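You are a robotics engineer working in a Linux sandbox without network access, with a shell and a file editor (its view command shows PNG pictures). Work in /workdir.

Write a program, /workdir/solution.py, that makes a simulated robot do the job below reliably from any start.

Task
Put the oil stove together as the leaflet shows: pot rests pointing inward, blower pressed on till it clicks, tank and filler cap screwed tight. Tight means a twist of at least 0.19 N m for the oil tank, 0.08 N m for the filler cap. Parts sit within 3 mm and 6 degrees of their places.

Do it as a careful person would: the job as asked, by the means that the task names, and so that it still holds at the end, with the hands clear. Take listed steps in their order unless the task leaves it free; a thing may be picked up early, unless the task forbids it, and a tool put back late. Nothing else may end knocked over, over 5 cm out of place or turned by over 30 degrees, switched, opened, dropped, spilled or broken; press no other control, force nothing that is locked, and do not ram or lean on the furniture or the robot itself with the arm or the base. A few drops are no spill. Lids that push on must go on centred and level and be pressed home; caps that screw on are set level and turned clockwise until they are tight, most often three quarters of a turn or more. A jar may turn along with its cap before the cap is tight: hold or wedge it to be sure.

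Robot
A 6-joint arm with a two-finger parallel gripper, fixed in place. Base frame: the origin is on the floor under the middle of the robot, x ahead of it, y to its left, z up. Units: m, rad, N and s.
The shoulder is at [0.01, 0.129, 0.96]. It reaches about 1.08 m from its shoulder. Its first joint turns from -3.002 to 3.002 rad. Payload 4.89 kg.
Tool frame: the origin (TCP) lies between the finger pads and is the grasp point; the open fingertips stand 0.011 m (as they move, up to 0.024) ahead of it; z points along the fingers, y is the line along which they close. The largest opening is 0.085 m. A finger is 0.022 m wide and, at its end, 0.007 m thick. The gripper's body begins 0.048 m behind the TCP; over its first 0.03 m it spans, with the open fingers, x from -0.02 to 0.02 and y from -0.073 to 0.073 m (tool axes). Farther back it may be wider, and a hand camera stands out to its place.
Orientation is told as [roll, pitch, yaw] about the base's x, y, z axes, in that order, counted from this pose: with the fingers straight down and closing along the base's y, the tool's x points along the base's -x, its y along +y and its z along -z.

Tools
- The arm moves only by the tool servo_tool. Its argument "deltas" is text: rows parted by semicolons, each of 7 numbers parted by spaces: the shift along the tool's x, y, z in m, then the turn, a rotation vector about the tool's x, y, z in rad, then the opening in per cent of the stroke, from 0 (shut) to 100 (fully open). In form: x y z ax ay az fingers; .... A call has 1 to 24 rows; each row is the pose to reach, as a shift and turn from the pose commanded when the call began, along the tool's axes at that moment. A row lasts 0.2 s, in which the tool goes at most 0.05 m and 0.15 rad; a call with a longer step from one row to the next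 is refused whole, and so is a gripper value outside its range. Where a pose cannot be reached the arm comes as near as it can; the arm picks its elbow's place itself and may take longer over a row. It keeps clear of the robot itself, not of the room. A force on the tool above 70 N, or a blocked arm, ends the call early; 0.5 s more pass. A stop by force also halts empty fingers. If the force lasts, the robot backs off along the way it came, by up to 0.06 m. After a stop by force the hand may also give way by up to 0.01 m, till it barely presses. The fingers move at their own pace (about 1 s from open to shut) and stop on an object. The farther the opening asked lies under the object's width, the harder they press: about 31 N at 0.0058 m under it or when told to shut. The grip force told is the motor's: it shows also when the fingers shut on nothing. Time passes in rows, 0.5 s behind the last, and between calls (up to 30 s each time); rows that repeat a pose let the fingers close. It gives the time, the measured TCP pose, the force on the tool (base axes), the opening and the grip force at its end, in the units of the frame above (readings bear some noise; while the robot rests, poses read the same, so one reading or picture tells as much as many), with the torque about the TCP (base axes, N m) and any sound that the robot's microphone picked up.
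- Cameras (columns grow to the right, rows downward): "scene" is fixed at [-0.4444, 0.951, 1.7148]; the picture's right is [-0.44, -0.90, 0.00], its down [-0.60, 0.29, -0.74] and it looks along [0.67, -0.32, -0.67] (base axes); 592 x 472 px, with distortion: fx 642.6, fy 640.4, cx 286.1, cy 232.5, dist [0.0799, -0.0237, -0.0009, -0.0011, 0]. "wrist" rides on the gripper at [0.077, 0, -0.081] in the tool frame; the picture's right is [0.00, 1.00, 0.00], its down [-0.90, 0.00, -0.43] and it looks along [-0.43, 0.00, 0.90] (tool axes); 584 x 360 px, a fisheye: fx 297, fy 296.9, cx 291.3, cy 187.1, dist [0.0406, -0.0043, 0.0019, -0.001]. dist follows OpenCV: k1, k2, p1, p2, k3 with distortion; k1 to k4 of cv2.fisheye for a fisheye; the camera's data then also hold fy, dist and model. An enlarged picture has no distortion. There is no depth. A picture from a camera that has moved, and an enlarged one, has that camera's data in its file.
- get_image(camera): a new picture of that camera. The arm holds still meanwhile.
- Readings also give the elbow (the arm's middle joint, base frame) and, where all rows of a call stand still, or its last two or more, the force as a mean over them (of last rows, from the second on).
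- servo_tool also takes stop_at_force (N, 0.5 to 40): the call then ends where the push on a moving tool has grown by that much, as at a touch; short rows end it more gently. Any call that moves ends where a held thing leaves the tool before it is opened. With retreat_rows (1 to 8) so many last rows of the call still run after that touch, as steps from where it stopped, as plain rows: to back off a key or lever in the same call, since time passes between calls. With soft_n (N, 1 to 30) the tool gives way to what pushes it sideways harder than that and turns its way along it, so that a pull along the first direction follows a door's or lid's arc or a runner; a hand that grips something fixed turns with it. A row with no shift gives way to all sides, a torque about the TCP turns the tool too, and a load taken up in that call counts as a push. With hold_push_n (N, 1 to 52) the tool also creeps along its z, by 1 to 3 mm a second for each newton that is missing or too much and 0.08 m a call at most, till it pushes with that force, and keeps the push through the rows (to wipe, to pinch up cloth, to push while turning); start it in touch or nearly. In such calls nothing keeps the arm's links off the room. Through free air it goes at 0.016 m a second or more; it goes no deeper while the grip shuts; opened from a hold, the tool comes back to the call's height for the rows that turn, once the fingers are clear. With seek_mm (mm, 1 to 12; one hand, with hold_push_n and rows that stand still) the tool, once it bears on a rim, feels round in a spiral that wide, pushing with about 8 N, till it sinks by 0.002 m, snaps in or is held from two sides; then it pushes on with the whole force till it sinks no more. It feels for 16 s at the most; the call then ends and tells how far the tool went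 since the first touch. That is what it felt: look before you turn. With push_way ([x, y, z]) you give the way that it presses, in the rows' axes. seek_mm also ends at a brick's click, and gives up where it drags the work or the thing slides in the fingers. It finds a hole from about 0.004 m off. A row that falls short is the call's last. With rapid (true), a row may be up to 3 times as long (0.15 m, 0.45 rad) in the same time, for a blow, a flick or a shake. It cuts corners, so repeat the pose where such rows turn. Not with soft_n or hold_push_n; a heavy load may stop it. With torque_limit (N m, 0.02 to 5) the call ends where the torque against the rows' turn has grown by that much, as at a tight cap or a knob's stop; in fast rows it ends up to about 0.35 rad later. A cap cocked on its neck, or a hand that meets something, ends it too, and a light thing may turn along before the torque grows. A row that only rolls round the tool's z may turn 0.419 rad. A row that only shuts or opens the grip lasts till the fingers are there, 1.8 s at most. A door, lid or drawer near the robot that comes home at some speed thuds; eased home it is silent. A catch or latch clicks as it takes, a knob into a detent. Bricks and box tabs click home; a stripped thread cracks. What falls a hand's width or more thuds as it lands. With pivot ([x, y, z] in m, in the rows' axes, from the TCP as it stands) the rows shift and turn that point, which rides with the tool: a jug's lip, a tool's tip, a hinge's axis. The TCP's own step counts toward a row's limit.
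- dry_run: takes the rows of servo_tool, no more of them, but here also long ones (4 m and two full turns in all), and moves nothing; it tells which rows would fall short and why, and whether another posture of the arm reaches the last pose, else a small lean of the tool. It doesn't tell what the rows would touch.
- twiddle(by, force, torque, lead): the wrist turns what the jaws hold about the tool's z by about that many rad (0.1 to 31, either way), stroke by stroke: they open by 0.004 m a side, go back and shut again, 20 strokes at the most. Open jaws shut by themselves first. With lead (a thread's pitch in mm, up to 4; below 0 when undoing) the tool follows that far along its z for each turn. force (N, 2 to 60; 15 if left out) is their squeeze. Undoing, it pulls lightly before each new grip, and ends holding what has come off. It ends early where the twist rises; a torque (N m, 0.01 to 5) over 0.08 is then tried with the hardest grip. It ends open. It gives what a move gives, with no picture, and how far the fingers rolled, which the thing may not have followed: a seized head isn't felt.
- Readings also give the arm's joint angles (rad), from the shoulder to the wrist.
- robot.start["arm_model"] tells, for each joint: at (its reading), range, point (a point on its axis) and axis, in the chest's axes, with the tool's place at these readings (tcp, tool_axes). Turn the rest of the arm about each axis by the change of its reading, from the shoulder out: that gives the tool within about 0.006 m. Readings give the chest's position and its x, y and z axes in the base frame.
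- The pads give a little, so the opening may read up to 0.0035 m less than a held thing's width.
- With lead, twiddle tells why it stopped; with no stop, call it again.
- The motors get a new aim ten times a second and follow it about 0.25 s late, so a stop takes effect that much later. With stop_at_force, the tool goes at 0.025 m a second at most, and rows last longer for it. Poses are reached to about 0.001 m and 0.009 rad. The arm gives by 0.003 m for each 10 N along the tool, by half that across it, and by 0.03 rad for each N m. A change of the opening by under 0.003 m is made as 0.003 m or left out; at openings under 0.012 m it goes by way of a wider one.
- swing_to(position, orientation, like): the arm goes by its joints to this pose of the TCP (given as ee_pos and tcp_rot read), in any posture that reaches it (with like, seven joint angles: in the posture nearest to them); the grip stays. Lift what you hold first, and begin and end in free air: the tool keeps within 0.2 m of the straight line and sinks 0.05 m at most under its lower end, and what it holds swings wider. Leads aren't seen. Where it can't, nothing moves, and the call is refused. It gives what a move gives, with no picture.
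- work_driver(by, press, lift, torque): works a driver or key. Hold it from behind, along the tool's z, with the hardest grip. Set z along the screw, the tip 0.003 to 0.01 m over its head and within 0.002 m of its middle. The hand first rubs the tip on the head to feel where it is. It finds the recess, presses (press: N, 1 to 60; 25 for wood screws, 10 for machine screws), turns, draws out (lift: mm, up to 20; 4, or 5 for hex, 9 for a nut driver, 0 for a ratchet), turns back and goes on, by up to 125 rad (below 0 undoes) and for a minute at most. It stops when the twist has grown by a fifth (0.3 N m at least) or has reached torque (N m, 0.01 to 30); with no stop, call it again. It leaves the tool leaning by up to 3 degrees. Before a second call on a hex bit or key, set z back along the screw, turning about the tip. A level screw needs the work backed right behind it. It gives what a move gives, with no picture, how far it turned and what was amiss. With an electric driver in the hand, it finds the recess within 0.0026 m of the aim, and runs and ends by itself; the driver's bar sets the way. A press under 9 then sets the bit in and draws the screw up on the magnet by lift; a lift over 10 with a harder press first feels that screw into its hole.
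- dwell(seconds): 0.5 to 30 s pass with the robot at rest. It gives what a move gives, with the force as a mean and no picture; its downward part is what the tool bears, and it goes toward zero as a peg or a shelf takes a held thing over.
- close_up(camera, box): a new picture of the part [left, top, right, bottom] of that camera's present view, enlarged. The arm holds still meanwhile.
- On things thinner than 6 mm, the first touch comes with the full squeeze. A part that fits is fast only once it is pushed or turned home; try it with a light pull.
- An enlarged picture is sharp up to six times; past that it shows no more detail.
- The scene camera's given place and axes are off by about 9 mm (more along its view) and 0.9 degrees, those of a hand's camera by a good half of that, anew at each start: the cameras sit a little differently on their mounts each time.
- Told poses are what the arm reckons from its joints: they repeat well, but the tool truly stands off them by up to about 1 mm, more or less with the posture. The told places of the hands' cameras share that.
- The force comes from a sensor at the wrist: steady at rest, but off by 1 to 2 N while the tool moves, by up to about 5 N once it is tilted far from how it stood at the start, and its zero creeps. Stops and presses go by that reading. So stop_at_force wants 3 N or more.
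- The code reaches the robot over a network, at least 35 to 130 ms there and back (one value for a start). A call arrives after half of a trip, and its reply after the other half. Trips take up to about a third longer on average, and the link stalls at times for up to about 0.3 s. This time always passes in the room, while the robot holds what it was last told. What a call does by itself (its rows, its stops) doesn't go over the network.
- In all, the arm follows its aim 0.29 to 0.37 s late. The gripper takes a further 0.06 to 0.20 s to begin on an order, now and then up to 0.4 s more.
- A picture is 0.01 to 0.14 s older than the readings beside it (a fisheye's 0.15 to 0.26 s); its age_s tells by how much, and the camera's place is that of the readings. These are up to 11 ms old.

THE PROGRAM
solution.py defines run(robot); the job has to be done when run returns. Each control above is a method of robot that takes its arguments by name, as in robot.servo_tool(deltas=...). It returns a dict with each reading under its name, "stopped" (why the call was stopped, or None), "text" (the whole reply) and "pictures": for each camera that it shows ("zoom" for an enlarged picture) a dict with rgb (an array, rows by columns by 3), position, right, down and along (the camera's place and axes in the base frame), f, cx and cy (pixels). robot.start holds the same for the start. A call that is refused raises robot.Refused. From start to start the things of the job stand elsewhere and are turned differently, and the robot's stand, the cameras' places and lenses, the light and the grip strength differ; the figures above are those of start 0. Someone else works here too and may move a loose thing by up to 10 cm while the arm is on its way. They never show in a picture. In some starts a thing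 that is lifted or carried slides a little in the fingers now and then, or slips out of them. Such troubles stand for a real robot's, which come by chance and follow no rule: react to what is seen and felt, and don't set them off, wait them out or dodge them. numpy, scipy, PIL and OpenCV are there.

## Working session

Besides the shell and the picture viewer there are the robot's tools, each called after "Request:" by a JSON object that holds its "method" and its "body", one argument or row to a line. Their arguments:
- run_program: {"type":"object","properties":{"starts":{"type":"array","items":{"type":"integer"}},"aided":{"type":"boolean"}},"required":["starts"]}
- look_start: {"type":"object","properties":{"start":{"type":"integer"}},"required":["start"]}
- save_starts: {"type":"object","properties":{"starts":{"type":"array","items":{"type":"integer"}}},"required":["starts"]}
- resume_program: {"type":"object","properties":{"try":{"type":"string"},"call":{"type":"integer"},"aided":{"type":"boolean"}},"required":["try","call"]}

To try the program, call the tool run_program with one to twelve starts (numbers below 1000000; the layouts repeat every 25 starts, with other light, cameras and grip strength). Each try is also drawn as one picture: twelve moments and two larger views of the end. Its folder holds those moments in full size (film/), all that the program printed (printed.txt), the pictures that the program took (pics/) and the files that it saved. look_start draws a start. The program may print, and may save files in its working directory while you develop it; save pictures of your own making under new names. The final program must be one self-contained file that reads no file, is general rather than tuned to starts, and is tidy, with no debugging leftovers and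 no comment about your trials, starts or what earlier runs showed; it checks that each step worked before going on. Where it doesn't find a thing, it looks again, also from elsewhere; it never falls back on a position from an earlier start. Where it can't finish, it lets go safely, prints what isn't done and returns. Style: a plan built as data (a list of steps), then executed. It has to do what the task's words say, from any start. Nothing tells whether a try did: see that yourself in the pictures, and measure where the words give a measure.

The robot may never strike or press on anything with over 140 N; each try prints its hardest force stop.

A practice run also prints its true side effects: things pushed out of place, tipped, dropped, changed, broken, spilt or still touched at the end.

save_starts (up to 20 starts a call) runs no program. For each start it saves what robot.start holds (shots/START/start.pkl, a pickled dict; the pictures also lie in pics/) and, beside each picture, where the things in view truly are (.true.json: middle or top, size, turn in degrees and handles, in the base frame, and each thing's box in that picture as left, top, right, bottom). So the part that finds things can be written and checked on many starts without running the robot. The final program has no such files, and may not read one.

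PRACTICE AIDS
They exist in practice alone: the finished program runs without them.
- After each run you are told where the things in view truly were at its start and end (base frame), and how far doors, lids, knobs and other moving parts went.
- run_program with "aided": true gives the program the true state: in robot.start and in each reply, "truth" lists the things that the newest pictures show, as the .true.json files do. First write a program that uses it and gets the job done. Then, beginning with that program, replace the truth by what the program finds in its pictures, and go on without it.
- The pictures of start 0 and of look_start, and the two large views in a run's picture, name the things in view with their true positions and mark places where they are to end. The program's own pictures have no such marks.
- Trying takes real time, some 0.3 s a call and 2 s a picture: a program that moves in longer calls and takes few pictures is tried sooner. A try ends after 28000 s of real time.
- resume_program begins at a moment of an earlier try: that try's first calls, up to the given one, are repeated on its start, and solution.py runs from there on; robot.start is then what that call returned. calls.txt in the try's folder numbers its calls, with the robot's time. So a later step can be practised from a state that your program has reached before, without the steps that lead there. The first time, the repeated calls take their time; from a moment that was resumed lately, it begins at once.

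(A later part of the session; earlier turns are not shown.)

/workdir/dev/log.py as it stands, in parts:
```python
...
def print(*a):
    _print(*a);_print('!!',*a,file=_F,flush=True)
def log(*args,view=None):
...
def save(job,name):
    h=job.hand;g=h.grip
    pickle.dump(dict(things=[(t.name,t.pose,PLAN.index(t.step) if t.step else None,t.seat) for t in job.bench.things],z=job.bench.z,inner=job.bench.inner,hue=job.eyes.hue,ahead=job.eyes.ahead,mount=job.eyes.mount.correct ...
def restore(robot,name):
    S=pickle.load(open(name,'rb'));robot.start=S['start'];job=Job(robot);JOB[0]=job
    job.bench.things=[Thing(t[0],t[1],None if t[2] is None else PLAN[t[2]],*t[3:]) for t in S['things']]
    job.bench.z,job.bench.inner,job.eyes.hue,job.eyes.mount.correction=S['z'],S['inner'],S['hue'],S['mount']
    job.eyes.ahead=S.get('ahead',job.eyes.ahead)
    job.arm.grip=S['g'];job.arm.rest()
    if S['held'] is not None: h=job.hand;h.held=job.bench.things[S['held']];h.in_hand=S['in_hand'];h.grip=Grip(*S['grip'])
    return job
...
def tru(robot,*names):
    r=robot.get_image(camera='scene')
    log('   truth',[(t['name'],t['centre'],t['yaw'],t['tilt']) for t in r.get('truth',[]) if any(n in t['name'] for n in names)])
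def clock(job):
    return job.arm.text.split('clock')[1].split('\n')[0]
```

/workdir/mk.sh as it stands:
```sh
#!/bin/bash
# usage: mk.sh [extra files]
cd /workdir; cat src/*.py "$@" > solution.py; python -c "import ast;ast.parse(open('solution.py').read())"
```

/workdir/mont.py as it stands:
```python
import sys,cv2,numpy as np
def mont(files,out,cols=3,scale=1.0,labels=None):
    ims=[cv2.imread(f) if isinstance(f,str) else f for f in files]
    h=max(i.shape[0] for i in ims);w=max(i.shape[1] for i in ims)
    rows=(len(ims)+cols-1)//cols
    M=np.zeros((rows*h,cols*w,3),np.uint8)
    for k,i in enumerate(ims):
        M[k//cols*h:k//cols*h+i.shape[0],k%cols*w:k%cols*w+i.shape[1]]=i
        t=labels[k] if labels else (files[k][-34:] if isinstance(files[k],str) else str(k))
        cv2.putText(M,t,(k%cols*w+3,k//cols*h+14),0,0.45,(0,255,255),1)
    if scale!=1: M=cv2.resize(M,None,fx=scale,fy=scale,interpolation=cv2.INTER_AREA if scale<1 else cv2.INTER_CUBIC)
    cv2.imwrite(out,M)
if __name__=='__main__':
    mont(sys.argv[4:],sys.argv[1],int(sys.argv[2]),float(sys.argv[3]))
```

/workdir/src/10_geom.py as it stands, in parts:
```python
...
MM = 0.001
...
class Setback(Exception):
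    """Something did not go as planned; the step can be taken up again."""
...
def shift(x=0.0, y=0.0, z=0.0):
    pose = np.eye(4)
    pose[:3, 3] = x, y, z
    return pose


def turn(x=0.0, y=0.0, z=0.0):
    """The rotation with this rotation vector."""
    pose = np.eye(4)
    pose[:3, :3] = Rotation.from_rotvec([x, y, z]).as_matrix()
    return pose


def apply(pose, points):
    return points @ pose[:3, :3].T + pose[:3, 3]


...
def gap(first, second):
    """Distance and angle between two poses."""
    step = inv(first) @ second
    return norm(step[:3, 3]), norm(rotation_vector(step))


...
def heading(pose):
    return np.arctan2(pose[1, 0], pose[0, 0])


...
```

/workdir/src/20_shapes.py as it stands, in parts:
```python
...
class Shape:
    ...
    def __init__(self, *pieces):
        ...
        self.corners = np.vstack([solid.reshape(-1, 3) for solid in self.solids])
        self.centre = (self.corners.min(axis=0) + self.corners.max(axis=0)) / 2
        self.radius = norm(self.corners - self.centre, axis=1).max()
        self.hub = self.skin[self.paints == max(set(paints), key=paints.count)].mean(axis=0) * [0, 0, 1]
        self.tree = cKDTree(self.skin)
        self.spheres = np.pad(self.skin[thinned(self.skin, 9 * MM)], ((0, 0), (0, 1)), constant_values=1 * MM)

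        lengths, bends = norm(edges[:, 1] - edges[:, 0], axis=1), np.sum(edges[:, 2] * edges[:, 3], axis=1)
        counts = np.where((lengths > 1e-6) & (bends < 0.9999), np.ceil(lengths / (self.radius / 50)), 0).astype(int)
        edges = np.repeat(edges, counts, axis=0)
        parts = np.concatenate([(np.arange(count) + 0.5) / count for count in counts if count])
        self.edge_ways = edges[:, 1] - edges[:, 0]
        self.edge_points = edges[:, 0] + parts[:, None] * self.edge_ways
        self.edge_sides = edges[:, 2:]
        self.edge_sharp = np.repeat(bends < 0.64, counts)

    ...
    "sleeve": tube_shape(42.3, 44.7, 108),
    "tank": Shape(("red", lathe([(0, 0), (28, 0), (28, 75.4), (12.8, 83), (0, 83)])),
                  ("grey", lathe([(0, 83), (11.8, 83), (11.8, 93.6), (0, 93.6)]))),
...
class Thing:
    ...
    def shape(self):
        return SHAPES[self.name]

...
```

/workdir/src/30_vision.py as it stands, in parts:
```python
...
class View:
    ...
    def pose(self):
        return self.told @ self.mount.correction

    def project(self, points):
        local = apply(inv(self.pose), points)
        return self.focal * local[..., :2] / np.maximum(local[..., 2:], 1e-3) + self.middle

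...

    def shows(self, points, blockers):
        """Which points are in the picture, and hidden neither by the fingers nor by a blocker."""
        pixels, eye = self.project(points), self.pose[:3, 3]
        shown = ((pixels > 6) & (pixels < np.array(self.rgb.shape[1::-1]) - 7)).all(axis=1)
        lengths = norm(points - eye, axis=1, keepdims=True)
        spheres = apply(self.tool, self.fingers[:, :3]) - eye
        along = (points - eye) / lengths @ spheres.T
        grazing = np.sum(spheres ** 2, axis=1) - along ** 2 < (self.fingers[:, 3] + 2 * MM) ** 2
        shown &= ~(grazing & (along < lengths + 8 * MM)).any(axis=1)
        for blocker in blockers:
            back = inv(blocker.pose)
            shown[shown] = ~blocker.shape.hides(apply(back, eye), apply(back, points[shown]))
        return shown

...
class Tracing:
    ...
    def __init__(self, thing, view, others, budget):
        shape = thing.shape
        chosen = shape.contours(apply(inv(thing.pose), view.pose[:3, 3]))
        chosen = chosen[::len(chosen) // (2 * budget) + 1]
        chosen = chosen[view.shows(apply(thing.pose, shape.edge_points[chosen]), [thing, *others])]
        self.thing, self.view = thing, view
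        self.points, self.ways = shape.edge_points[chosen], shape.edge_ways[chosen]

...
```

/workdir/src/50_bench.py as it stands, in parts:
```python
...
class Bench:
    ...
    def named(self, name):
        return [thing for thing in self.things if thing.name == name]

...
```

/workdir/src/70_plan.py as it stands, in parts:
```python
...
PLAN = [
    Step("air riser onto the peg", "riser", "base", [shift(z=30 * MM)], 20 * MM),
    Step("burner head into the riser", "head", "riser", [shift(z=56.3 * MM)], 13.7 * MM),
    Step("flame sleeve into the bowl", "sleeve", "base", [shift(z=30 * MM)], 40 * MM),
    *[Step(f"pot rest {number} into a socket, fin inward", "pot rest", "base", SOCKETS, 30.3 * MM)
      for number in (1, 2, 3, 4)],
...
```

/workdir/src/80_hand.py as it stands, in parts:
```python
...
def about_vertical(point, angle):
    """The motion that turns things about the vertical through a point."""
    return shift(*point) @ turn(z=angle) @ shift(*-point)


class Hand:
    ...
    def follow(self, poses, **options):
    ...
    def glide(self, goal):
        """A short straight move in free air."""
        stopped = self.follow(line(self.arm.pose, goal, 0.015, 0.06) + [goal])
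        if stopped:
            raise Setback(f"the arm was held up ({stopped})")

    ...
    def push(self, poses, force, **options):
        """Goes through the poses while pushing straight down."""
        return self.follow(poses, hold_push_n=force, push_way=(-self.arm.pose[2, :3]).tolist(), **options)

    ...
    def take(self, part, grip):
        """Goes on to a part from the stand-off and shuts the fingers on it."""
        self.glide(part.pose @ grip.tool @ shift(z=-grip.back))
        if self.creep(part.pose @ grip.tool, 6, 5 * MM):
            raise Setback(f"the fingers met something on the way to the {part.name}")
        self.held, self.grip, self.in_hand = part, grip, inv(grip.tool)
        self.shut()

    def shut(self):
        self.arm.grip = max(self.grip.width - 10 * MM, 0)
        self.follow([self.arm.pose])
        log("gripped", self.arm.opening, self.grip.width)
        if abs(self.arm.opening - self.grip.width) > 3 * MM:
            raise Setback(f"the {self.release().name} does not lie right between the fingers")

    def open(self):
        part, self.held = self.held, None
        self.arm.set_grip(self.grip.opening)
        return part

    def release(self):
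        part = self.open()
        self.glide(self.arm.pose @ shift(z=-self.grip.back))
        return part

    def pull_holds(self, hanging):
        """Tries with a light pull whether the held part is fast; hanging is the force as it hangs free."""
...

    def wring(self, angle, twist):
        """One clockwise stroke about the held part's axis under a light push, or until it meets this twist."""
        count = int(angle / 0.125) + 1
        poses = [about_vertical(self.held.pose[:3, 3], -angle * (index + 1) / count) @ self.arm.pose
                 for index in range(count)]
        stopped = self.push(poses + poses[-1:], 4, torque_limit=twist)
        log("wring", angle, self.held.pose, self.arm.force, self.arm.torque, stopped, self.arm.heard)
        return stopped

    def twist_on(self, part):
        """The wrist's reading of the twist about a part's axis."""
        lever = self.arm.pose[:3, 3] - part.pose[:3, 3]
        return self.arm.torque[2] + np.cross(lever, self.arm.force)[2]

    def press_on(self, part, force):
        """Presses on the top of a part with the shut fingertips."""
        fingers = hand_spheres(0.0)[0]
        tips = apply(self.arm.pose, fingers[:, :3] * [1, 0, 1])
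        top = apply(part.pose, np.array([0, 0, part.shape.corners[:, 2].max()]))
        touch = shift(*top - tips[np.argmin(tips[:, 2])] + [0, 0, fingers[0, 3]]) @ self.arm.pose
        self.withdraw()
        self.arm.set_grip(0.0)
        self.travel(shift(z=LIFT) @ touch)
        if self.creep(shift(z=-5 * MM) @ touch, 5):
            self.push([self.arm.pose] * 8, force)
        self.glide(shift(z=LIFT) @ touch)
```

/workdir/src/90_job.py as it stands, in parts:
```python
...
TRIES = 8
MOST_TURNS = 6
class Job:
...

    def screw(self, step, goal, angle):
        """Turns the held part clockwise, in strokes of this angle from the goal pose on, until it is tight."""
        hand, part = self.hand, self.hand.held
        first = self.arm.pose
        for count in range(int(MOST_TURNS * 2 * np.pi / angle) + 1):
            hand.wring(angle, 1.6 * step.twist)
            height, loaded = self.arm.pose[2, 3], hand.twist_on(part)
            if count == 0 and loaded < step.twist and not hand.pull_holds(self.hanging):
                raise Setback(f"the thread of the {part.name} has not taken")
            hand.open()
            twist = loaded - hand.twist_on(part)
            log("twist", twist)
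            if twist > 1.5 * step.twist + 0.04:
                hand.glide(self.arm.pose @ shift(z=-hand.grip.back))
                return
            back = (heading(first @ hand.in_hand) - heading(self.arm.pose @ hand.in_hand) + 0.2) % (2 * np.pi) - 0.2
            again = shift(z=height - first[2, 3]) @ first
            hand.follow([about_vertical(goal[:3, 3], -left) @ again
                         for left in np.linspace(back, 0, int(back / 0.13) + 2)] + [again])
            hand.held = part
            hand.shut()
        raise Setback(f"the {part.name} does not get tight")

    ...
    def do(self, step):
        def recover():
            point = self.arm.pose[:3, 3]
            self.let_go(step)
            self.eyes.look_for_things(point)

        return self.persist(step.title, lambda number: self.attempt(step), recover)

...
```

```bash
cd /workdir && cut -c1-230 runs/022_start1/log.txt
```

```text
== blower pressed onto the spigot : 64.8
move False <345.3 738.1 765.9 mm -71.4 -67.9 -71.4 deg> <1.9 0.0 58.0 mm -0.0 -90.0 -0.0 deg> <393.0 712.6 766.2 mm 50.5 -79.3 50.5 deg>
confirm blower [0.795 0.417]
loose 0.7947 <-0.5 -0.3 -0.9 mm -0.1 -0.0 -0.0 deg> #1
gripped 0.0536 0.054
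held [0.704 0.748 0.684 0.666] <0.2 -0.1 0.4 mm 0.0 -0.0 -0.2 deg> #2
held [0.779 0.704 0.868 0.817] <-0.5 -0.0 0.2 mm 0.0 -0.1 0.0 deg> #3
put down -0.0009989 [0 0.7 0.8]
confirm blower [0.871 0.4]
loose 0.8708 <-0.3 3.9 0.1 mm -0.1 -0.0 -0.0 deg> #4
move True <389.5 714.1 765.8 mm 90.7 42.2 -76.7 deg> <-8.3 0.0 49.9 mm 0.0 140.0 0.0 deg> <497.3 674.3 770.2 mm 0.0 0.0 42.4 deg>
confirm blower [0.822 0.32]
loose 0.822 <0.4 -0.1 -0.3 mm 0.2 -0.0 0.0 deg> #5
gripped 0.0536 0.054
held [0.984 0.984 0.984 0.983] <-0.1 -0.1 -0.8 mm 0.4 0.4 -0.3 deg> #6
held [0.986 0.985 0.981 0.977] <0.1 -0.3 -0.3 mm 0.1 0.1 -0.1 deg> #7
carrier 0.3996 77 <0.1 -1.2 0.5 mm -0.0 0.1 -0.3 deg> #8
inserted <0.8 -0.1 0.7 mm 0.1 -0.1 0.2 deg> [-0.1 -1 2.8]
press 14 <498.3 674.2 771.3 mm 0.3 -0.5 42.3 deg> [-0.47 -1.24 10.9] 
press 19.25 <498.4 674.5 771.0 mm 0.5 -0.7 42.4 deg> [-0.83 -1.98 17.1] 
press 24.5 <498.6 674.4 770.2 mm 0.3 -1.2 42.3 deg> [0.55 0.68 21.7] heard: snap
pull 17.81 0
pull 12.63 0
pull 7.19 0.0001
pull 3.71 0.0001
pull 1.7 0.0001
pull -0.09 0.0001
pull -2.05 0.0001
pull -3.65 0.0001
pull -8.21 0.0014
seated blower [0.688 0.769] <1.4 0.0 -1.0 mm 0.0 1.0 0.1 deg> #9
!! True
   truth [('battery blower', [0.498, 0.675, 0.813], -144.0, 0)]
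== oil tank screwed onto the valve : 163.3
move False <260.2 718.7 766.8 mm 74.8 65.5 -74.8 deg> <-0.9 0.0 57.1 mm 0.0 140.0 0.0 deg> <275.2 674.5 739.1 mm 0.0 0.0 60.0 deg>
confirm tank [0.671 0.645]
loose 0.6705 <-0.0 -0.3 0.2 mm -0.2 0.0 0.0 deg> #10
gripped 0.0556 0.056
held [0.994 0.994 0.994 0.994] <-0.4 0.1 0.6 mm 0.0 -0.0 0.1 deg> #11
held [0.996 0.994 0.994 0.995] <0.5 -0.4 0.0 mm -0.0 0.0 0.0 deg> #12
put down -0.0003098 [-0.2 -1.2 -0.3]
confirm tank [0.797]
loose 0.7973 <-0.5 0.4 -0.2 mm 0.0 0.0 3.1 deg> #13
move True <274.6 674.2 738.9 mm 0.0 0.0 63.1 deg> <0.0 0.0 57.5 mm 0.0 180.0 0.0 deg> <718.6 429.1 834.3 mm 0.1 -0.1 177.1 deg>
confirm tank [0.896]
loose 0.8962 <0.0 -0.1 -0.9 mm -0.0 -0.0 0.0 deg> #14
gripped 0.0556 0.056
held [0.789 0.787 0.79 0.794] <-0.6 -0.1 -0.3 mm -0.0 -0.5 -0.0 deg> #15
held [0.793 0.795 0.787 0.784] <0.3 -0.1 0.0 mm 0.2 0.0 -0.0 deg> #16
carrier 0.472 71 <-0.3 1.6 -0.7 mm -0.0 0.0 0.1 deg> #17
held [0.781 0.793 0.788 0.787] <0.1 -0.3 -0.0 mm 0.0 -0.0 0.0 deg> #18
carrier 0.5479 78 <-0.3 0.1 0.2 mm -0.0 -0.0 -0.0 deg> #19
inserted <0.2 -0.0 4.6 mm -0.0 -0.0 0.0 deg> [0.2 0.8 -1.2]
wring 5.498 <719.3 430.7 836.9 mm -0.1 0.0 -138.0 deg> [-3.4 -2 1.1] [-0.09 0.07 0.05] None heard: snap
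pull 1.81 0
pull -1.53 0
pull -3.51 0
pull -7.32 0.0002
twist 0.04808
gripped 0.0552 0.056
wring 5.498 <717.8 428.7 839.7 mm -0.7 0.1 -137.6 deg> [-2.8 -5.7 3] [0 0.23 0.05] None heard: snap
twist 0.03426
gripped 0.0556 0.056
wring 5.498 <721.3 431.3 837.5 mm 0.6 -0.1 -138.2 deg> [-0.6 -2.8 4.1] [-0.01 0.06 0.03] None heard: snap
twist 0.03994
gripped 0.0552 0.056
wring 5.498 <721.3 430.9 835.6 mm 0.0 -0.4 48.5 deg> [1.2 0.5 0.4] [-0.06 -0.05 -0.32] stopped in row 19: the torque grew by the amount asked; the commanded pose is now the measured one heard: snap
twist -0.3103
gripped 0.0556 0.056
wring 5.498 <719.8 430.1 835.8 mm 0.2 -0.2 174.6 deg> [0.1 0.5 0.3] [-0.01 -0.03 -0.38] stopped in row 2: the torque grew by the amount asked; the commanded pose is now the measured one heard: snap
twist -0.3498
gripped 0.0556 0.056
wring 5.498 <719.7 429.9 835.9 mm 0.2 -0.1 175.2 deg> [-0.2 0.6 0.6] [-0.03 -0.04 -0.37] stopped in row 2: the torque grew by the amount asked; the commanded pose is now the measured one heard: snap
twist -0.3501
gripped 0.0556 0.056
wring 5.498 <719.7 430.0 836.2 mm 0.0 0.2 175.1 deg> [0.5 -0.1 0.5] [0.04 0.02 -0.37] stopped in row 2: the torque grew by the amount asked; the commanded pose is now the measured one heard: snap
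twist -0.3399
gripped 0.0556 0.056
!! oil tank screwed onto the valve: the tank does not get tight
missing [] #20
move True <719.6 430.8 836.4 mm 0.1 -0.0 177.2 deg> <0.0 0.0 57.5 mm 0.0 180.0 0.0 deg> <719.6 430.8 833.9 mm 0.1 -0.0 177.2 deg>
confirm tank [0.725]
loose 0.7253 <0.2 0.8 -2.1 mm -0.0 -0.0 -5.0 deg> #21
gripped 0.0552 0.056
wring 5.498 <719.5 429.5 834.4 mm -0.1 0.0 170.5 deg> [-0.2 -0.2 0.3] [-0.07 -0.08 -0.37] stopped in row 2: the torque grew by the amount asked; the commanded pose is now the measured one heard: snap
pull 0.26 0
pull -2.66 0
pull -5.66 0
twist -0.35
gripped 0.0552 0.056
wring 5.498 <719.8 429.5 837.1 mm -0.3 0.0 170.0 deg> [0.5 0.3 0.7] [0.11 -0.06 -0.34] stopped in row 2: the torque grew by the amount asked; the commanded pose is now the measured one heard: snap
twist -0.32
gripped 0.0552 0.056
wring 5.498 <720.0 429.6 836.6 mm -0.4 -0.1 166.8 deg> [0.3 0.9 0.7] [-0.02 -0.1 -0.35] stopped in row 3: the torque grew by the amount asked; the commanded pose is now the measured one heard: snap
twist -0.3401
gripped 0.0556 0.056
wring 5.498 <719.2 429.5 836.6 mm -0.4 0.0 167.9 deg> [-0.4 0.5 0.9] [0.1 0.01 -0.33] stopped in row 3: the torque grew by the amount asked; the commanded pose is now the measured one heard: snap
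twist -0.3501
gripped 0.0552 0.056
wring 5.498 <719.2 429.7 836.6 mm -0.4 0.0 170.4 deg> [-0.1 0.4 0.2] [0.12 -0.02 -0.35] stopped in row 2: the torque grew by the amount asked; the commanded pose is now the measured one heard: snap
twist -0.3501
gripped 0.0552 0.056
wring 5.498 <718.6 429.6 836.6 mm -0.3 0.5 168.7 deg> [-0.7 1 0.6] [-0.1 0 -0.37] stopped in row 3: the torque grew by the amount asked; the commanded pose is now the measured one heard: snap
twist -0.3399
gripped 0.0552 0.056
wring 5.498 <720.0 429.1 837.0 mm -0.3 0.3 169.9 deg> [0.2 0 0.6] [-0.05 -0.08 -0.37] stopped in row 2: the torque grew by the amount asked; the commanded pose is now the measured one heard: snap
twist -0.36
gripped 0.0552 0.056
!! oil tank screwed onto the valve: the tank does not get tight
missing [] #22
move True <719.6 430.8 837.0 mm 0.1 -0.0 177.2 deg> <0.0 0.0 57.5 mm 0.0 180.0 0.0 deg> <719.6 430.8 833.9 mm 0.1 -0.0 177.2 deg>
confirm tank [0.576]
loose 0.5763 <-0.3 1.0 -1.0 mm 0.0 -0.0 8.2 deg> #23
gripped 0.0552 0.056
wring 5.498 <719.6 429.5 836.0 mm -0.2 -0.2 -177.3 deg> [0.1 -0.2 0.4] [-0.05 -0.07 -0.36] stopped in row 2: the torque grew by the amount asked; the commanded pose is now the measured one heard: snap
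pull 0.84 0.0001
pull -2.14 0.0001
pull -5.16 0.0001
twist -0.3501
gripped 0.0548 0.056
wring 5.498 <719.9 429.6 838.6 mm -0.2 0.4 -178.8 deg> [0.1 -0.3 0.4] [0.14 -0.01 -0.37] stopped in row 3: the torque grew by the amount asked; the commanded pose is now the measured one heard: snap
twist -0.38
gripped 0.0552 0.056
wring 5.498 <720.1 429.3 838.6 mm 0.0 -0.3 -177.3 deg> [0.3 0.7 0.3] [-0.03 -0.05 -0.37] stopped in row 2: the torque grew by the amount asked; the commanded pose is now the measured one heard: snap
twist -0.35
gripped 0.0548 0.056
wring 5.498 <720.1 429.3 838.5 mm 0.0 -0.3 -176.7 deg> [0.4 0.4 0.2] [-0.03 -0.08 -0.36] stopped in row 2: the torque grew by the amount asked; the commanded pose is now the measured one heard: snap
twist -0.3801
gripped 0.0548 0.056
wring 5.498 <720.4 429.2 838.3 mm 0.2 -0.3 -177.2 deg> [0.5 0.4 0.3] [0.02 -0.06 -0.36] stopped in row 2: the torque grew by the amount asked; the commanded pose is now the measured one heard: snap
twist -0.3501
gripped 0.0548 0.056
wring 5.498 <720.1 429.3 838.2 mm 0.2 -0.2 -176.7 deg> [0.3 0.8 0.4] [-0.07 0 -0.35] stopped in row 2: the torque grew by the amount asked; the commanded pose is now the measured one heard: snap
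twist -0.3601
gripped 0.0548 0.056
wring 5.498 <720.0 429.3 838.3 mm -0.2 -0.1 -176.0 deg> [0.3 -0.2 1] [0.28 -0.03 -0.36] stopped in row 2: the torque grew by the amount asked; the commanded pose is now the measured one heard: snap
twist -0.3401
gripped 0.0548 0.056
!! oil tank screwed onto the valve: the tank does not get tight
missing [] #24
move True <719.6 430.8 838.6 mm 0.1 -0.0 177.2 deg> <0.0 0.0 57.5 mm 0.0 180.0 0.0 deg> <719.6 430.8 833.9 mm 0.1 -0.0 177.2 deg>
confirm tank [0.53]
loose 0.5298 <-0.5 0.9 -0.8 mm -0.0 -0.0 -8.3 deg> #25
gripped 0.0552 0.056
wring 5.498 <720.6 429.2 837.9 mm 0.1 -0.2 167.3 deg> [0.6 -0.2 0.2] [0.13 -0.04 -0.34] stopped in row 2: the torque grew by the amount asked; the commanded pose is now the measured one heard: snap
pull 0.48 0
pull -2.58 0
pull -5.64 0
twist -0.3399
gripped 0.0548 0.056
wring 5.498 <720.3 428.7 841.4 mm -0.0 1.0 165.5 deg> [0.9 0 0.1] [0.01 -0.05 -0.35] stopped in row 3: the torque grew by the amount asked; the commanded pose is now the measured one heard: snap
twist -0.3404
gripped 0.0548 0.056
wring 5.498 <720.1 429.2 841.4 mm 0.3 0.1 166.6 deg> [0.6 0.2 0] [0.01 -0.02 -0.34] stopped in row 2: the torque grew by the amount asked; the commanded pose is now the measured one heard: snap
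twist -0.34
gripped 0.0552 0.056
wring 5.498 <720.3 429.1 841.2 mm 0.3 0.1 166.7 deg> [-0.4 -0.4 1] [0.06 -0.03 -0.37] stopped in row 2: the torque grew by the amount asked; the commanded pose is now the measured one heard: snap
twist -0.36
gripped 0.0548 0.056
wring 5.498 <720.3 428.9 841.2 mm 0.2 0.3 166.6 deg> [-0.1 0.5 0] [-0.1 -0.07 -0.36] stopped in row 2: the torque grew by the amount asked; the commanded pose is now the measured one heard: snap
twist -0.35
gripped 0.0548 0.056
wring 5.498 <720.5 429.0 840.9 mm 0.1 0.2 164.5 deg> [0.3 -0.1 0.1] [0.09 -0.08 -0.34] stopped in row 3: the torque grew by the amount asked; the commanded pose is now the measured one heard: snap
twist -0.3301
gripped 0.0552 0.056
wring 5.498 <720.6 429.2 840.2 mm 0.3 -0.3 162.7 deg> [1 0.2 0.3] [-0.05 -0.04 -0.36] stopped in row 3: the torque grew by the amount asked; the commanded pose is now the measured one heard: snap
twist -0.3498
gripped 0.0548 0.056
!! oil tank screwed onto the valve: the tank does not get tight
put down 0.002399 [-2.3 0.1 -6.6]
missing [] #26
move True <719.6 430.8 838.6 mm 0.1 -0.0 177.2 deg> <0.0 0.0 57.5 mm 0.0 180.0 0.0 deg> <719.6 430.8 833.9 mm 0.1 -0.0 177.2 deg>
confirm tank [0.593]
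loose 0.593 <-2.4 2.3 -0.6 mm 0.0 -0.0 4.5 deg> #27
gripped 0.0556 0.056
wring 5.498 <722.1 428.1 838.2 mm 0.4 -0.4 176.9 deg> [0.4 0 1] [-0.01 -0.12 -0.32] stopped in row 3: the torque grew by the amount asked; the commanded pose is now the measured one heard: snap
pull 0.54 0
pull -2.55 0
pull -5.56 0
twist -0.3399
gripped 0.0556 0.056
wring 5.498 <721.8 428.5 841.4 mm -0.6 0.4 -179.4 deg> [-0.2 0.7 0.5] [-0.02 -0.04 -0.36] stopped in row 2: the torque grew by the amount asked; the commanded pose is now the measured one heard: snap
twist -0.3599
gripped 0.0552 0.056
wring 5.498 <721.9 428.5 841.6 mm 0.4 -0.5 179.8 deg> [-0.5 0.6 0.7] [-0.04 -0.11 -0.34] stopped in row 2: the torque grew by the amount asked; the commanded pose is now the measured one heard: snap
twist -0.35
gripped 0.0552 0.056
wring 5.498 <721.9 428.5 841.3 mm 0.9 -0.5 178.1 deg> [0 0.6 -0.1] [-0.02 -0.12 -0.36] stopped in row 3: the torque grew by the amount asked; the commanded pose is now the measured one heard: snap
twist -0.3398
gripped 0.0552 0.056
wring 5.498 <722.2 428.6 841.2 mm 0.8 -0.6 178.4 deg> [0 0.6 0.6] [0 -0.08 -0.34] stopped in row 2: the torque grew by the amount asked; the commanded pose is now the measured one heard: snap
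twist -0.3398
gripped 0.0556 0.056
wring 5.498 <722.3 428.1 841.2 mm 0.6 -0.5 177.6 deg> [0.2 1.1 0.6] [-0.02 -0.09 -0.33] stopped in row 3: the torque grew by the amount asked; the commanded pose is now the measured one heard: snap
twist -0.3395
gripped 0.0552 0.056
wring 5.498 <722.5 428.1 841.2 mm 0.6 -0.5 179.5 deg> [0.4 0.9 -0.1] [-0.05 -0.07 -0.36] stopped in row 2: the torque grew by the amount asked; the commanded pose is now the measured one heard: snap
twist -0.3597
gripped 0.0552 0.056
!! oil tank screwed onto the valve: the tank does not get tight
put down 0.003103 [1.3 -3.4 -6.7]
missing [] #28
move True <719.6 430.8 838.6 mm 0.1 -0.0 177.2 deg> <0.0 0.0 57.5 mm 0.0 180.0 0.0 deg> <719.6 430.8 833.9 mm 0.1 -0.0 177.2 deg>
confirm tank [0.611]
loose 0.6114 <-1.2 0.3 -1.1 mm -0.0 0.0 -10.5 deg> #29
gripped 0.0552 0.056
wring 5.498 <721.9 430.0 837.4 mm -0.6 0.1 164.2 deg> [0.2 0.6 0.4] [-0.08 -0.11 -0.35] stopped in row 2: the torque grew by the amount asked; the commanded pose is now the measured one heard: snap
pull -0.84 0
pull -4.19 0
pull -7.28 0
twist -0.3602
gripped 0.0548 0.056
wring 5.498 <721.4 430.3 840.8 mm -0.8 -0.1 165.4 deg> [0.4 1.1 0.7] [-0.04 0 -0.36] stopped in row 2: the torque grew by the amount asked; the commanded pose is now the measured one heard: snap
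twist -0.3603
gripped 0.0548 0.056
wring 5.498 <721.6 430.2 840.6 mm -0.8 -0.3 163.8 deg> [0.6 0 0.7] [0.1 -0.12 -0.35] stopped in row 2: the torque grew by the amount asked; the commanded pose is now the measured one heard: snap
twist -0.3497
gripped 0.0548 0.056
wring 5.498 <721.7 429.7 840.8 mm -0.5 0.7 164.9 deg> [0.2 0.5 0.5] [-0.09 -0.02 -0.35] stopped in row 2: the torque grew by the amount asked; the commanded pose is now the measured one heard: snap
twist -0.36
gripped 0.0548 0.056
wring 5.498 <721.8 430.3 840.9 mm -0.4 -0.1 164.9 deg> [0.2 0.5 1.2] [-0.05 -0.05 -0.25] stopped in row 2: the torque grew by the amount asked; the commanded pose is now the measured one heard: snap
twist -0.25
gripped 0.0548 0.056
wring 5.498 <720.9 430.4 841.1 mm -0.4 0.1 164.8 deg> [0.2 0.7 0.6] [-0.01 -0.05 -0.35] stopped in row 2: the torque grew by the amount asked; the commanded pose is now the measured one heard: snap
twist -0.3401
gripped 0.0548 0.056
wring 5.498 <721.0 430.3 841.0 mm -0.4 0.1 161.2 deg> [-0.3 0.2 0.5] [0 -0.08 -0.35] stopped in row 3: the torque grew by the amount asked; the commanded pose is now the measured one heard: snap
twist -0.3499
gripped 0.0548 0.056
!! oil tank screwed onto the valve: the tank does not get tight
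put down 0.003099 [-0.1 -0.2 -5.6]
missing [] #30
move True <719.6 430.8 838.6 mm 0.1 -0.0 177.2 deg> <0.0 0.0 57.5 mm 0.0 180.0 0.0 deg> <719.6 430.8 833.9 mm 0.1 -0.0 177.2 deg>
confirm tank [0.617]
loose 0.6168 <-1.8 2.5 -1.0 mm -0.0 -0.0 -9.5 deg> #31
gripped 0.0556 0.056
wring 5.498 <721.2 427.7 837.8 mm 0.2 -0.0 160.3 deg> [-0.2 0.8 1.5] [-0.08 -0.09 -0.33] stopped in row 3: the torque grew by the amount asked; the commanded pose is now the measured one heard: snap
pull 1.27 0
pull -1.89 0
pull -4.89 0
pull -7.98 0
twist -0.3499
gripped 0.0548 0.056
wring 5.498 <721.1 428.3 842.2 mm 0.1 -0.3 164.9 deg> [0.1 1 0.3] [-0.03 -0.07 -0.35] stopped in row 2: the torque grew by the amount asked; the commanded pose is now the measured one heard: snap
twist -0.35
gripped 0.0548 0.056
wring 5.498 <721.2 428.2 842.1 mm 0.1 -0.3 164.8 deg> [0.3 0.5 0.3] [-0.05 -0.06 -0.37] stopped in row 2: the torque grew by the amount asked; the commanded pose is now the measured one heard: snap
twist -0.3499
gripped 0.0548 0.056
wring 5.498 <721.2 428.4 841.7 mm 0.1 -0.4 163.0 deg> [-0.7 0.5 0.8] [0.01 -0.12 -0.35] stopped in row 3: the torque grew by the amount asked; the commanded pose is now the measured one heard: snap
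twist -0.3501
gripped 0.0548 0.056
wring 5.498 <721.1 428.3 841.6 mm 0.1 -0.3 165.5 deg> [-0.2 0.8 0.8] [-0.05 -0.06 -0.37] stopped in row 2: the torque grew by the amount asked; the commanded pose is now the measured one heard: snap
twist -0.35
gripped 0.0548 0.056
wring 5.498 <721.3 428.4 841.5 mm 0.1 -0.4 165.0 deg> [0.1 0.5 0.5] [0 -0.06 -0.35] stopped in row 2: the torque grew by the amount asked; the commanded pose is now the measured one heard: snap
twist -0.3499
gripped 0.0548 0.056
wring 5.498 <721.7 428.4 841.6 mm -0.0 -0.3 165.3 deg> [0.3 0.3 0.8] [0.03 -0.02 -0.34] stopped in row 2: the torque grew by the amount asked; the commanded pose is now the measured one heard: snap
twist -0.3399
gripped 0.0548 0.056
!! oil tank screwed onto the valve: the tank does not get tight
put down 0.007799 [2.1 -1.2 -10.6]
missing [] #32
move True <719.6 430.8 838.6 mm 0.1 -0.0 177.2 deg> <0.0 0.0 57.5 mm 0.0 180.0 0.0 deg> <719.6 430.8 833.9 mm 0.1 -0.0 177.2 deg>
confirm tank [0.52]
loose 0.5204 <-5.6 3.0 -0.3 mm 0.0 0.0 3.9 deg> #33
gripped 0.0552 0.056
!! oil tank screwed onto the valve: the tank is caught on something
!! False
   truth [('oil tank', [0.724, 0.427, 0.882], 5.0, 0)]
== filler cap screwed onto the tank : 929.4
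!! filler cap screwed onto the tank: the tank is not to be seen
missing [] #34
!! filler cap screwed onto the tank: the tank is not to be seen
missing [] #35
!! filler cap screwed onto the tank: the tank is not to be seen
missing [] #36
!! filler cap screwed onto the tank: the tank is not to be seen
missing [] #37
!! filler cap screwed onto the tank: the tank is not to be seen
missing [] #38
!! filler cap screwed onto the tank: the tank is not to be seen
missing [] #39
!! filler cap screwed onto the tank: the tank is not to be seen
missing [] #40
!! filler cap screwed onto the tank: the tank is not to be seen
!! False
   truth [('filler cap', [0.587, 0.325, 0.747], 113.0, 0)]
```

```bash
cd /workdir && python mont.py v/m.png 4 0.7 runs/022_start1/o0{10,08,09,17}.jpg
```

```text
(no output)
```

View /workdir/v/m.png

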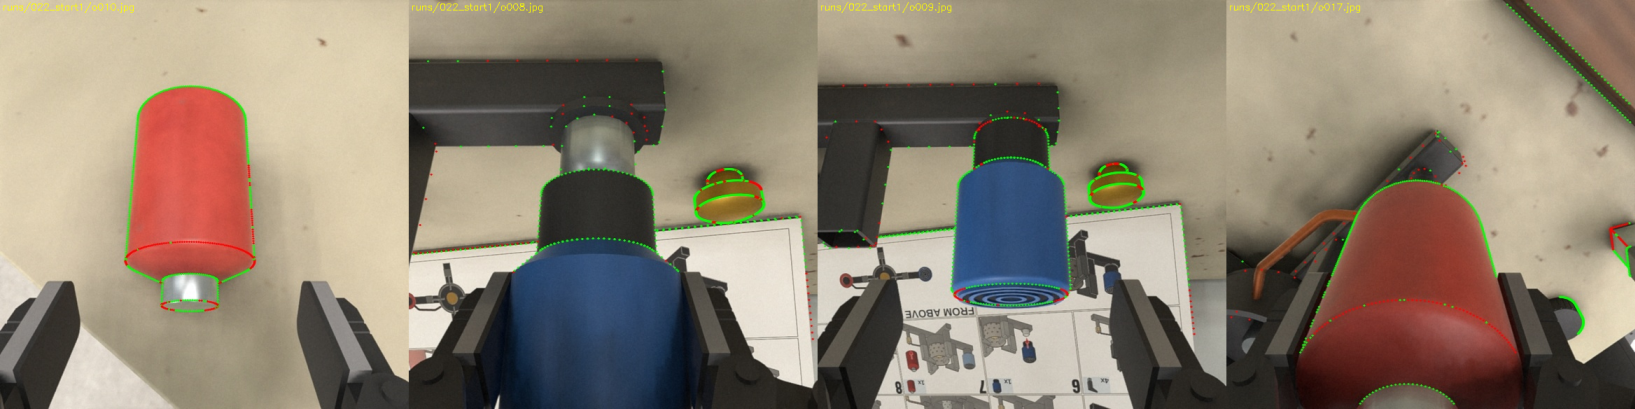

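```bash
cd /workdir && cat > dev/sub.py <<'EOF'
def sub(p,a,b):
    s=open('/workdir/src/'+p).read();assert a in s,(p,a);open('/workdir/src/'+p,'w').write(s.replace(a,b,1))
def between(p,a,z,b):
    s=open('/workdir/src/'+p).read();i=s.index(a);j=s.index(z,i) if z else len(s);open('/workdir/src/'+p,'w').write(s[:i]+b+s[j:])
EOF
PYTHONPATH=dev python - <<'EOF'
from sub import *
sub('20_shapes.py','(28, 75.4), (12.8, 83)','(28, 74.6), (26.9, 76), (12.8, 83)')
sub('20_shapes.py','''        counts = np.where((lengths > 1e-6) & (bends < 0.9999), np.ceil(lengths / (self.radius / 50)), 0).astype(int)
''','''        spacing = min(self.radius / 50, 2 * MM)
        counts = np.where((lengths > 1e-6) & (bends < 0.9999), np.ceil(lengths / spacing), 0).astype(int)
''')
sub('30_vision.py','''    def shows(self, points, blockers):
        """Which points are in the picture, and hidden neither by the fingers nor by a blocker."""
        pixels, eye = self.project(points), self.pose[:3, 3]
        shown = ((pixels > 6) & (pixels < np.array(self.rgb.shape[1::-1]) - 7)).all(axis=1)
''','''    def frames(self, points):
        pixels = self.project(points)
        return ((pixels > 6) & (pixels < np.array(self.rgb.shape[1::-1]) - 7)).all(axis=1)

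    def shows(self, points, blockers):
        """Which points are in the picture, and hidden neither by the fingers nor by a blocker."""
        shown, eye = self.frames(points), self.pose[:3, 3]
''')
sub('30_vision.py','''        chosen = chosen[::len(chosen) // (2 * budget) + 1]
''','''        chosen = chosen[view.frames(apply(thing.pose, shape.edge_points[chosen]))]
        chosen = chosen[::len(chosen) // (2 * budget) + 1]
''')
between('80_hand.py','    def wring(','    def press_on(','''    def wring(self, angle, twist):
        """One clockwise stroke about the held part's axis under a light push; returns whether it met this twist."""
        count = int(angle / 0.125) + 1
        poses = [about_vertical(self.held.pose[:3, 3], -angle * (index + 1) / count) @ self.arm.pose
                 for index in range(count)]
        stopped = self.push(poses + poses[-1:], 4, torque_limit=twist)
        log("wring", angle, self.held.pose, self.arm.force, self.arm.torque, (stopped or "")[:50])
        return bool(stopped)

    def twist_on(self, part):
        """The wrist's reading of the twist about a part's axis."""
        lever = self.arm.pose[:3, 3] - part.pose[:3, 3]
        return self.arm.torque[2] + np.cross(lever, self.arm.force)[2]

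    def tighten(self, angle, twist):
        """Turns the held part on in small steps until it takes this twist, and opens; returns the twist it took."""
        part, slack = self.held, self.twist_on(self.held)
        for _ in range(int(min(angle, 1.0) / 0.04)):
            self.follow([about_vertical(part.pose[:3, 3], -0.04) @ self.arm.pose] * 2)
            loaded = self.twist_on(part)
            log("snug", loaded - slack)
            if loaded - slack > twist:
                break
        self.open()
        log("twist", loaded - self.twist_on(part), self.arm.heard)
        return loaded - self.twist_on(part)

    def take_again(self, part, tool):
        """Turns the open fingers back round a part to this pose of the tool, and shuts them."""
        back = (heading(tool @ self.in_hand) - heading(self.arm.pose @ self.in_hand) + 0.2) % (2 * np.pi) - 0.2
        axis = (tool @ self.in_hand)[:3, 3]
        self.follow([about_vertical(axis, -left) @ tool for left in np.linspace(back, 0, int(abs(back) / 0.13) + 2)])
        if gap(self.arm.pose, tool)[0] > 0.6 * MM:
            self.glide(tool)
        log("again", inv(tool) @ self.arm.pose)
        self.held = part
        self.shut()

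''')
between('90_job.py','    def screw(','    # Steps','''    def screw(self, step, goal, angle):
        """Turns the held part clockwise, in strokes of this angle from the goal pose on, until it is tight."""
        hand, part, first, resists = self.hand, self.hand.held, self.arm.pose, False
        for count in range(int(MOST_TURNS * 2 * np.pi / angle) + 2):
            if not resists:
                resists = hand.wring(angle, 1.5 * step.twist)
                if count == 0 and not hand.pull_holds(self.hanging):
                    raise Setback(f"the thread of the {part.name} has not taken")
                hand.open()
            elif hand.tighten(angle, 1.6 * step.twist + 0.06) > 1.3 * step.twist + 0.04:
                hand.glide(self.arm.pose @ shift(z=-hand.grip.back))
                return
            else:
                resists = False
            sunk = min(step.thread * (count + 1) * angle / (3 * 2 * np.pi), step.thread)
            hand.take_again(part, shift(z=-sunk) @ first)
        raise Setback(f"the {part.name} does not get tight")

''')
EOF
cat > dev/e5.py <<'EOF'

def run(robot):
    global TRIES;TRIES=2
    job=restore(robot,'/workdir/runs/015_start1/state0.pkl')
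    for i in (8,9):
        log('==',PLAN[i].title,clock(job));save(job,'state%d.pkl'%i)
        print(job.do(PLAN[i]))
        tru(robot,PLAN[i].part)
    h=job.hand;part=job.bench.named('cap')[0]
    h.take(part,h.grip);out=[]
    for k in range(12):
        h.follow([job.arm.pose@turn(z=.04)]*2);out.append(job.arm.torque[2])
    log(np.array(out),job.arm.heard);h.release()
EOF
./mk.sh dev/log.py dev/e5.py
```

```text
(no output)
```

Request:
{"method": "resume_program", "body": {
  "try": "015_start1",
  "call": 31,
  "aided": true
}}

```text
start 1: the program ran to its end; ended at 408 s after 155 calls; force stops 0; side effects: none; picture: runs/023_start1/film.png
truly, at the start (base frame, m): stove base middle [0.609, 0.552, 0.791], turned -48.0 degrees; air riser middle [0.415, 0.491, 0.775], turned -145.0 degrees; brass burner head middle [0.509, 0.788, 0.753], turned -41.0 degrees; flame sleeve middle [0.43, 0.975, 0.794], turned 11.0 degrees; pot rest middle [0.943, 0.545, 0.795], turned 122.0 degrees; pot rest middle [0.871, 0.435, 0.795], turned 133.0 degrees; pot rest middle [0.864, 0.328, 0.795], turned -29.0 degrees; pot rest middle [0.637, 0.275, 0.795], turned 15.0 degrees; battery blower middle [0.348, 0.779, 0.767], turned 87.0 degrees; oil tank middle [0.254, 0.672, 0.768], turned -97.0 degrees; filler cap middle [0.587, 0.325, 0.747], turned 113.0 degrees; pot rest block middle [0.773, 0.271, 0.758], turned 49.0 degrees
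truly, at the end (base frame, m): stove base middle [0.61, 0.55, 0.791], turned -49.0 degrees; air riser middle [0.415, 0.491, 0.775], turned -145.0 degrees; brass burner head middle [0.509, 0.788, 0.753], turned -41.0 degrees; flame sleeve middle [0.43, 0.975, 0.794], turned 11.0 degrees; pot rest middle [0.943, 0.545, 0.795], turned 122.0 degrees; pot rest middle [0.871, 0.435, 0.795], turned 133.0 degrees; pot rest middle [0.864, 0.328, 0.795], turned -29.0 degrees; pot rest middle [0.637, 0.275, 0.795], turned 15.0 degrees; battery blower middle [0.348, 0.779, 0.767], turned 87.0 degrees; oil tank middle [0.718, 0.426, 0.882], turned 11.0 degrees; filler cap middle [0.718, 0.426, 0.926], turned 110.0 degrees; pot rest block middle [0.773, 0.271, 0.758], turned 49.0 degrees; leaflet middle [0.727, 0.841, 0.873], turned -34.0 degrees
True
filler cap screwed onto the tank: the cap does not sit right
filler cap screwed onto the tank: the cap is caught on something
False
```

```bash
cd /workdir && cut -c1-150 runs/023_start1/log.txt | grep -v -e ^gripped -e ^move -e ^pull | awk '/^snug/{printf "%s ",$2;next}1' | head -70
```

```text
== oil tank screwed onto the valve : 64.8
confirm tank [0.83 0.629]
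loose 0.8305 <-0.2 -0.4 0.2 mm -0.2 0.0 0.0 deg> #1
held [0.994 0.994 0.994 0.994] <-0.3 -0.2 0.6 mm 0.1 0.2 -0.0 deg> #2
held [0.994 0.994 0.997 0.995] <0.6 0.1 0.1 mm 0.0 0.1 0.0 deg> #3
put down -0.0003162 [-0.9 -1.2 -0.6]
confirm tank [0.892]
loose 0.8917 <0.3 0.1 0.9 mm 0.0 -0.0 2.0 deg> #4
confirm tank [0.964]
loose 0.9643 <-0.3 0.1 -1.2 mm -0.0 -0.1 -1.4 deg> #5
held [0.994 0.993 0.993 0.993] <0.4 -0.2 0.1 mm 0.2 -0.0 0.0 deg> #6
held [0.999 0.999 0.999 0.999] <0.1 -0.4 -0.0 mm -0.0 0.1 0.0 deg> #7
carrier 0.8302 120 <-0.3 -0.2 -0.1 mm -0.0 0.0 0.0 deg> #8
held [0.996 0.995 0.995 0.995] <0.3 0.5 0.3 mm 0.1 0.0 0.0 deg> #9
carrier 0.8321 132 <0.1 0.2 -0.0 mm -0.0 0.0 -0.0 deg> #10
inserted <0.1 0.3 4.4 mm 0.1 0.1 0.2 deg> [-0.1 0.7 -2.7]
wring 5.498 <719.8 430.1 836.9 mm -0.1 -0.2 -137.4 deg> [0.3 0.3 0.6] [0.01 0.08 -0.01] 
again <0.7 -0.0 0.1 mm 0.0 -0.1 0.2 deg>
wring 5.498 <720.1 430.5 835.6 mm 0.1 -0.1 -137.5 deg> [0.9 0.3 3.4] [-0.01 0.04 0.04] 
again <0.3 -0.4 0.5 mm -0.3 -0.0 0.3 deg>
wring 5.498 <720.0 430.3 834.1 mm 0.3 -0.5 -137.8 deg> [-0.9 0.2 4.6] [0 0.05 0.03] 
again <0.0 0.2 -0.2 mm -0.1 0.1 -0.1 deg>
wring 5.498 <720.1 430.3 834.2 mm 0.1 0.1 48.7 deg> [-0.3 0.4 0.5] [-0.01 -0.07 -0.34] stopped in row 19: the torque grew by the amount a
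again <0.2 0.7 -0.5 mm -0.1 -0.1 0.3 deg>
0.3409 0.3609 0.381 twist 0.3899 
seated tank [0.928 0.944] <-0.1 -0.2 -0.4 mm -0.1 0.0 -0.1 deg> #11
!! True
   truth [('oil tank', [0.72, 0.43, 0.882], 12.0, 0)]
== filler cap screwed onto the tank : 231.1
confirm cap [0.881]
loose 0.881 <-0.8 -0.3 2.0 mm 0.0 -0.0 4.0 deg> #12
held [0.992 0.991 0.991 0.991] <-0.6 0.2 0.4 mm -0.0 0.0 -0.0 deg> #13
held [0.981 0.982 0.98 0.986] <0.0 -0.5 0.0 mm 0.1 -0.0 0.0 deg> #14
carrier 0.9736 280 <0.3 0.1 -0.1 mm 0.0 -0.0 0.2 deg> #15
held [0.971 0.976 0.977 0.979] <0.2 -0.1 -0.1 mm 0.0 -0.1 0.0 deg> #16
carrier 0.9856 283 <-0.1 -0.2 -0.1 mm 0.0 -0.0 0.1 deg> #17
inserted <0.8 -0.3 13.2 mm 0.2 -0.0 0.0 deg> [0.1 0.3 0.7]
sought <1.0 4.1 6.8 mm 0.1 0.6 -0.0 deg> [1.55 0.31 7.53] the tool went since the first touch: [-0.0019, -0.0038, -0.0004] | stopped in row 2: it sank
wring 5.498 <718.3 427.1 919.5 mm 0.8 0.3 -137.5 deg> [-1.6 -0.8 3.9] [-0.06 -0.05 0.01] 
again <0.1 -0.0 0.2 mm 0.0 0.1 -0.4 deg>
wring 5.498 <717.4 426.4 918.7 mm 0.4 0.7 -38.3 deg> [-0.6 0.2 1] [-0.01 -0.04 -0.12] stopped in row 8: the torque grew by the amount as
again <-0.2 -0.2 -0.0 mm 0.0 -0.2 -0.4 deg>
0.09024 0.09003 0.08003 0.3399 twist 0.3899 
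seated cap [0.874 0.877] <0.7 4.2 3.0 mm -0.1 -0.1 0.0 deg> #18
seated cap [0.884 0.857] <1.1 4.4 2.2 mm -0.3 -0.2 -0.1 deg> #19
!! filler cap screwed onto the tank: the cap does not sit right
missing [] #20
confirm cap [0.888]
loose 0.8884 <-0.4 0.3 1.3 mm 0.0 0.0 1.6 deg> #21
!! filler cap screwed onto the tank: the cap is caught on something
!! False
   truth [('filler cap', [0.718, 0.426, 0.926], 110.0, 0)]
[0.28 0.31 0.28 0.36 0.41 0.37 0.34 0.31 0.27 0.17 0.18 0.22] 
```

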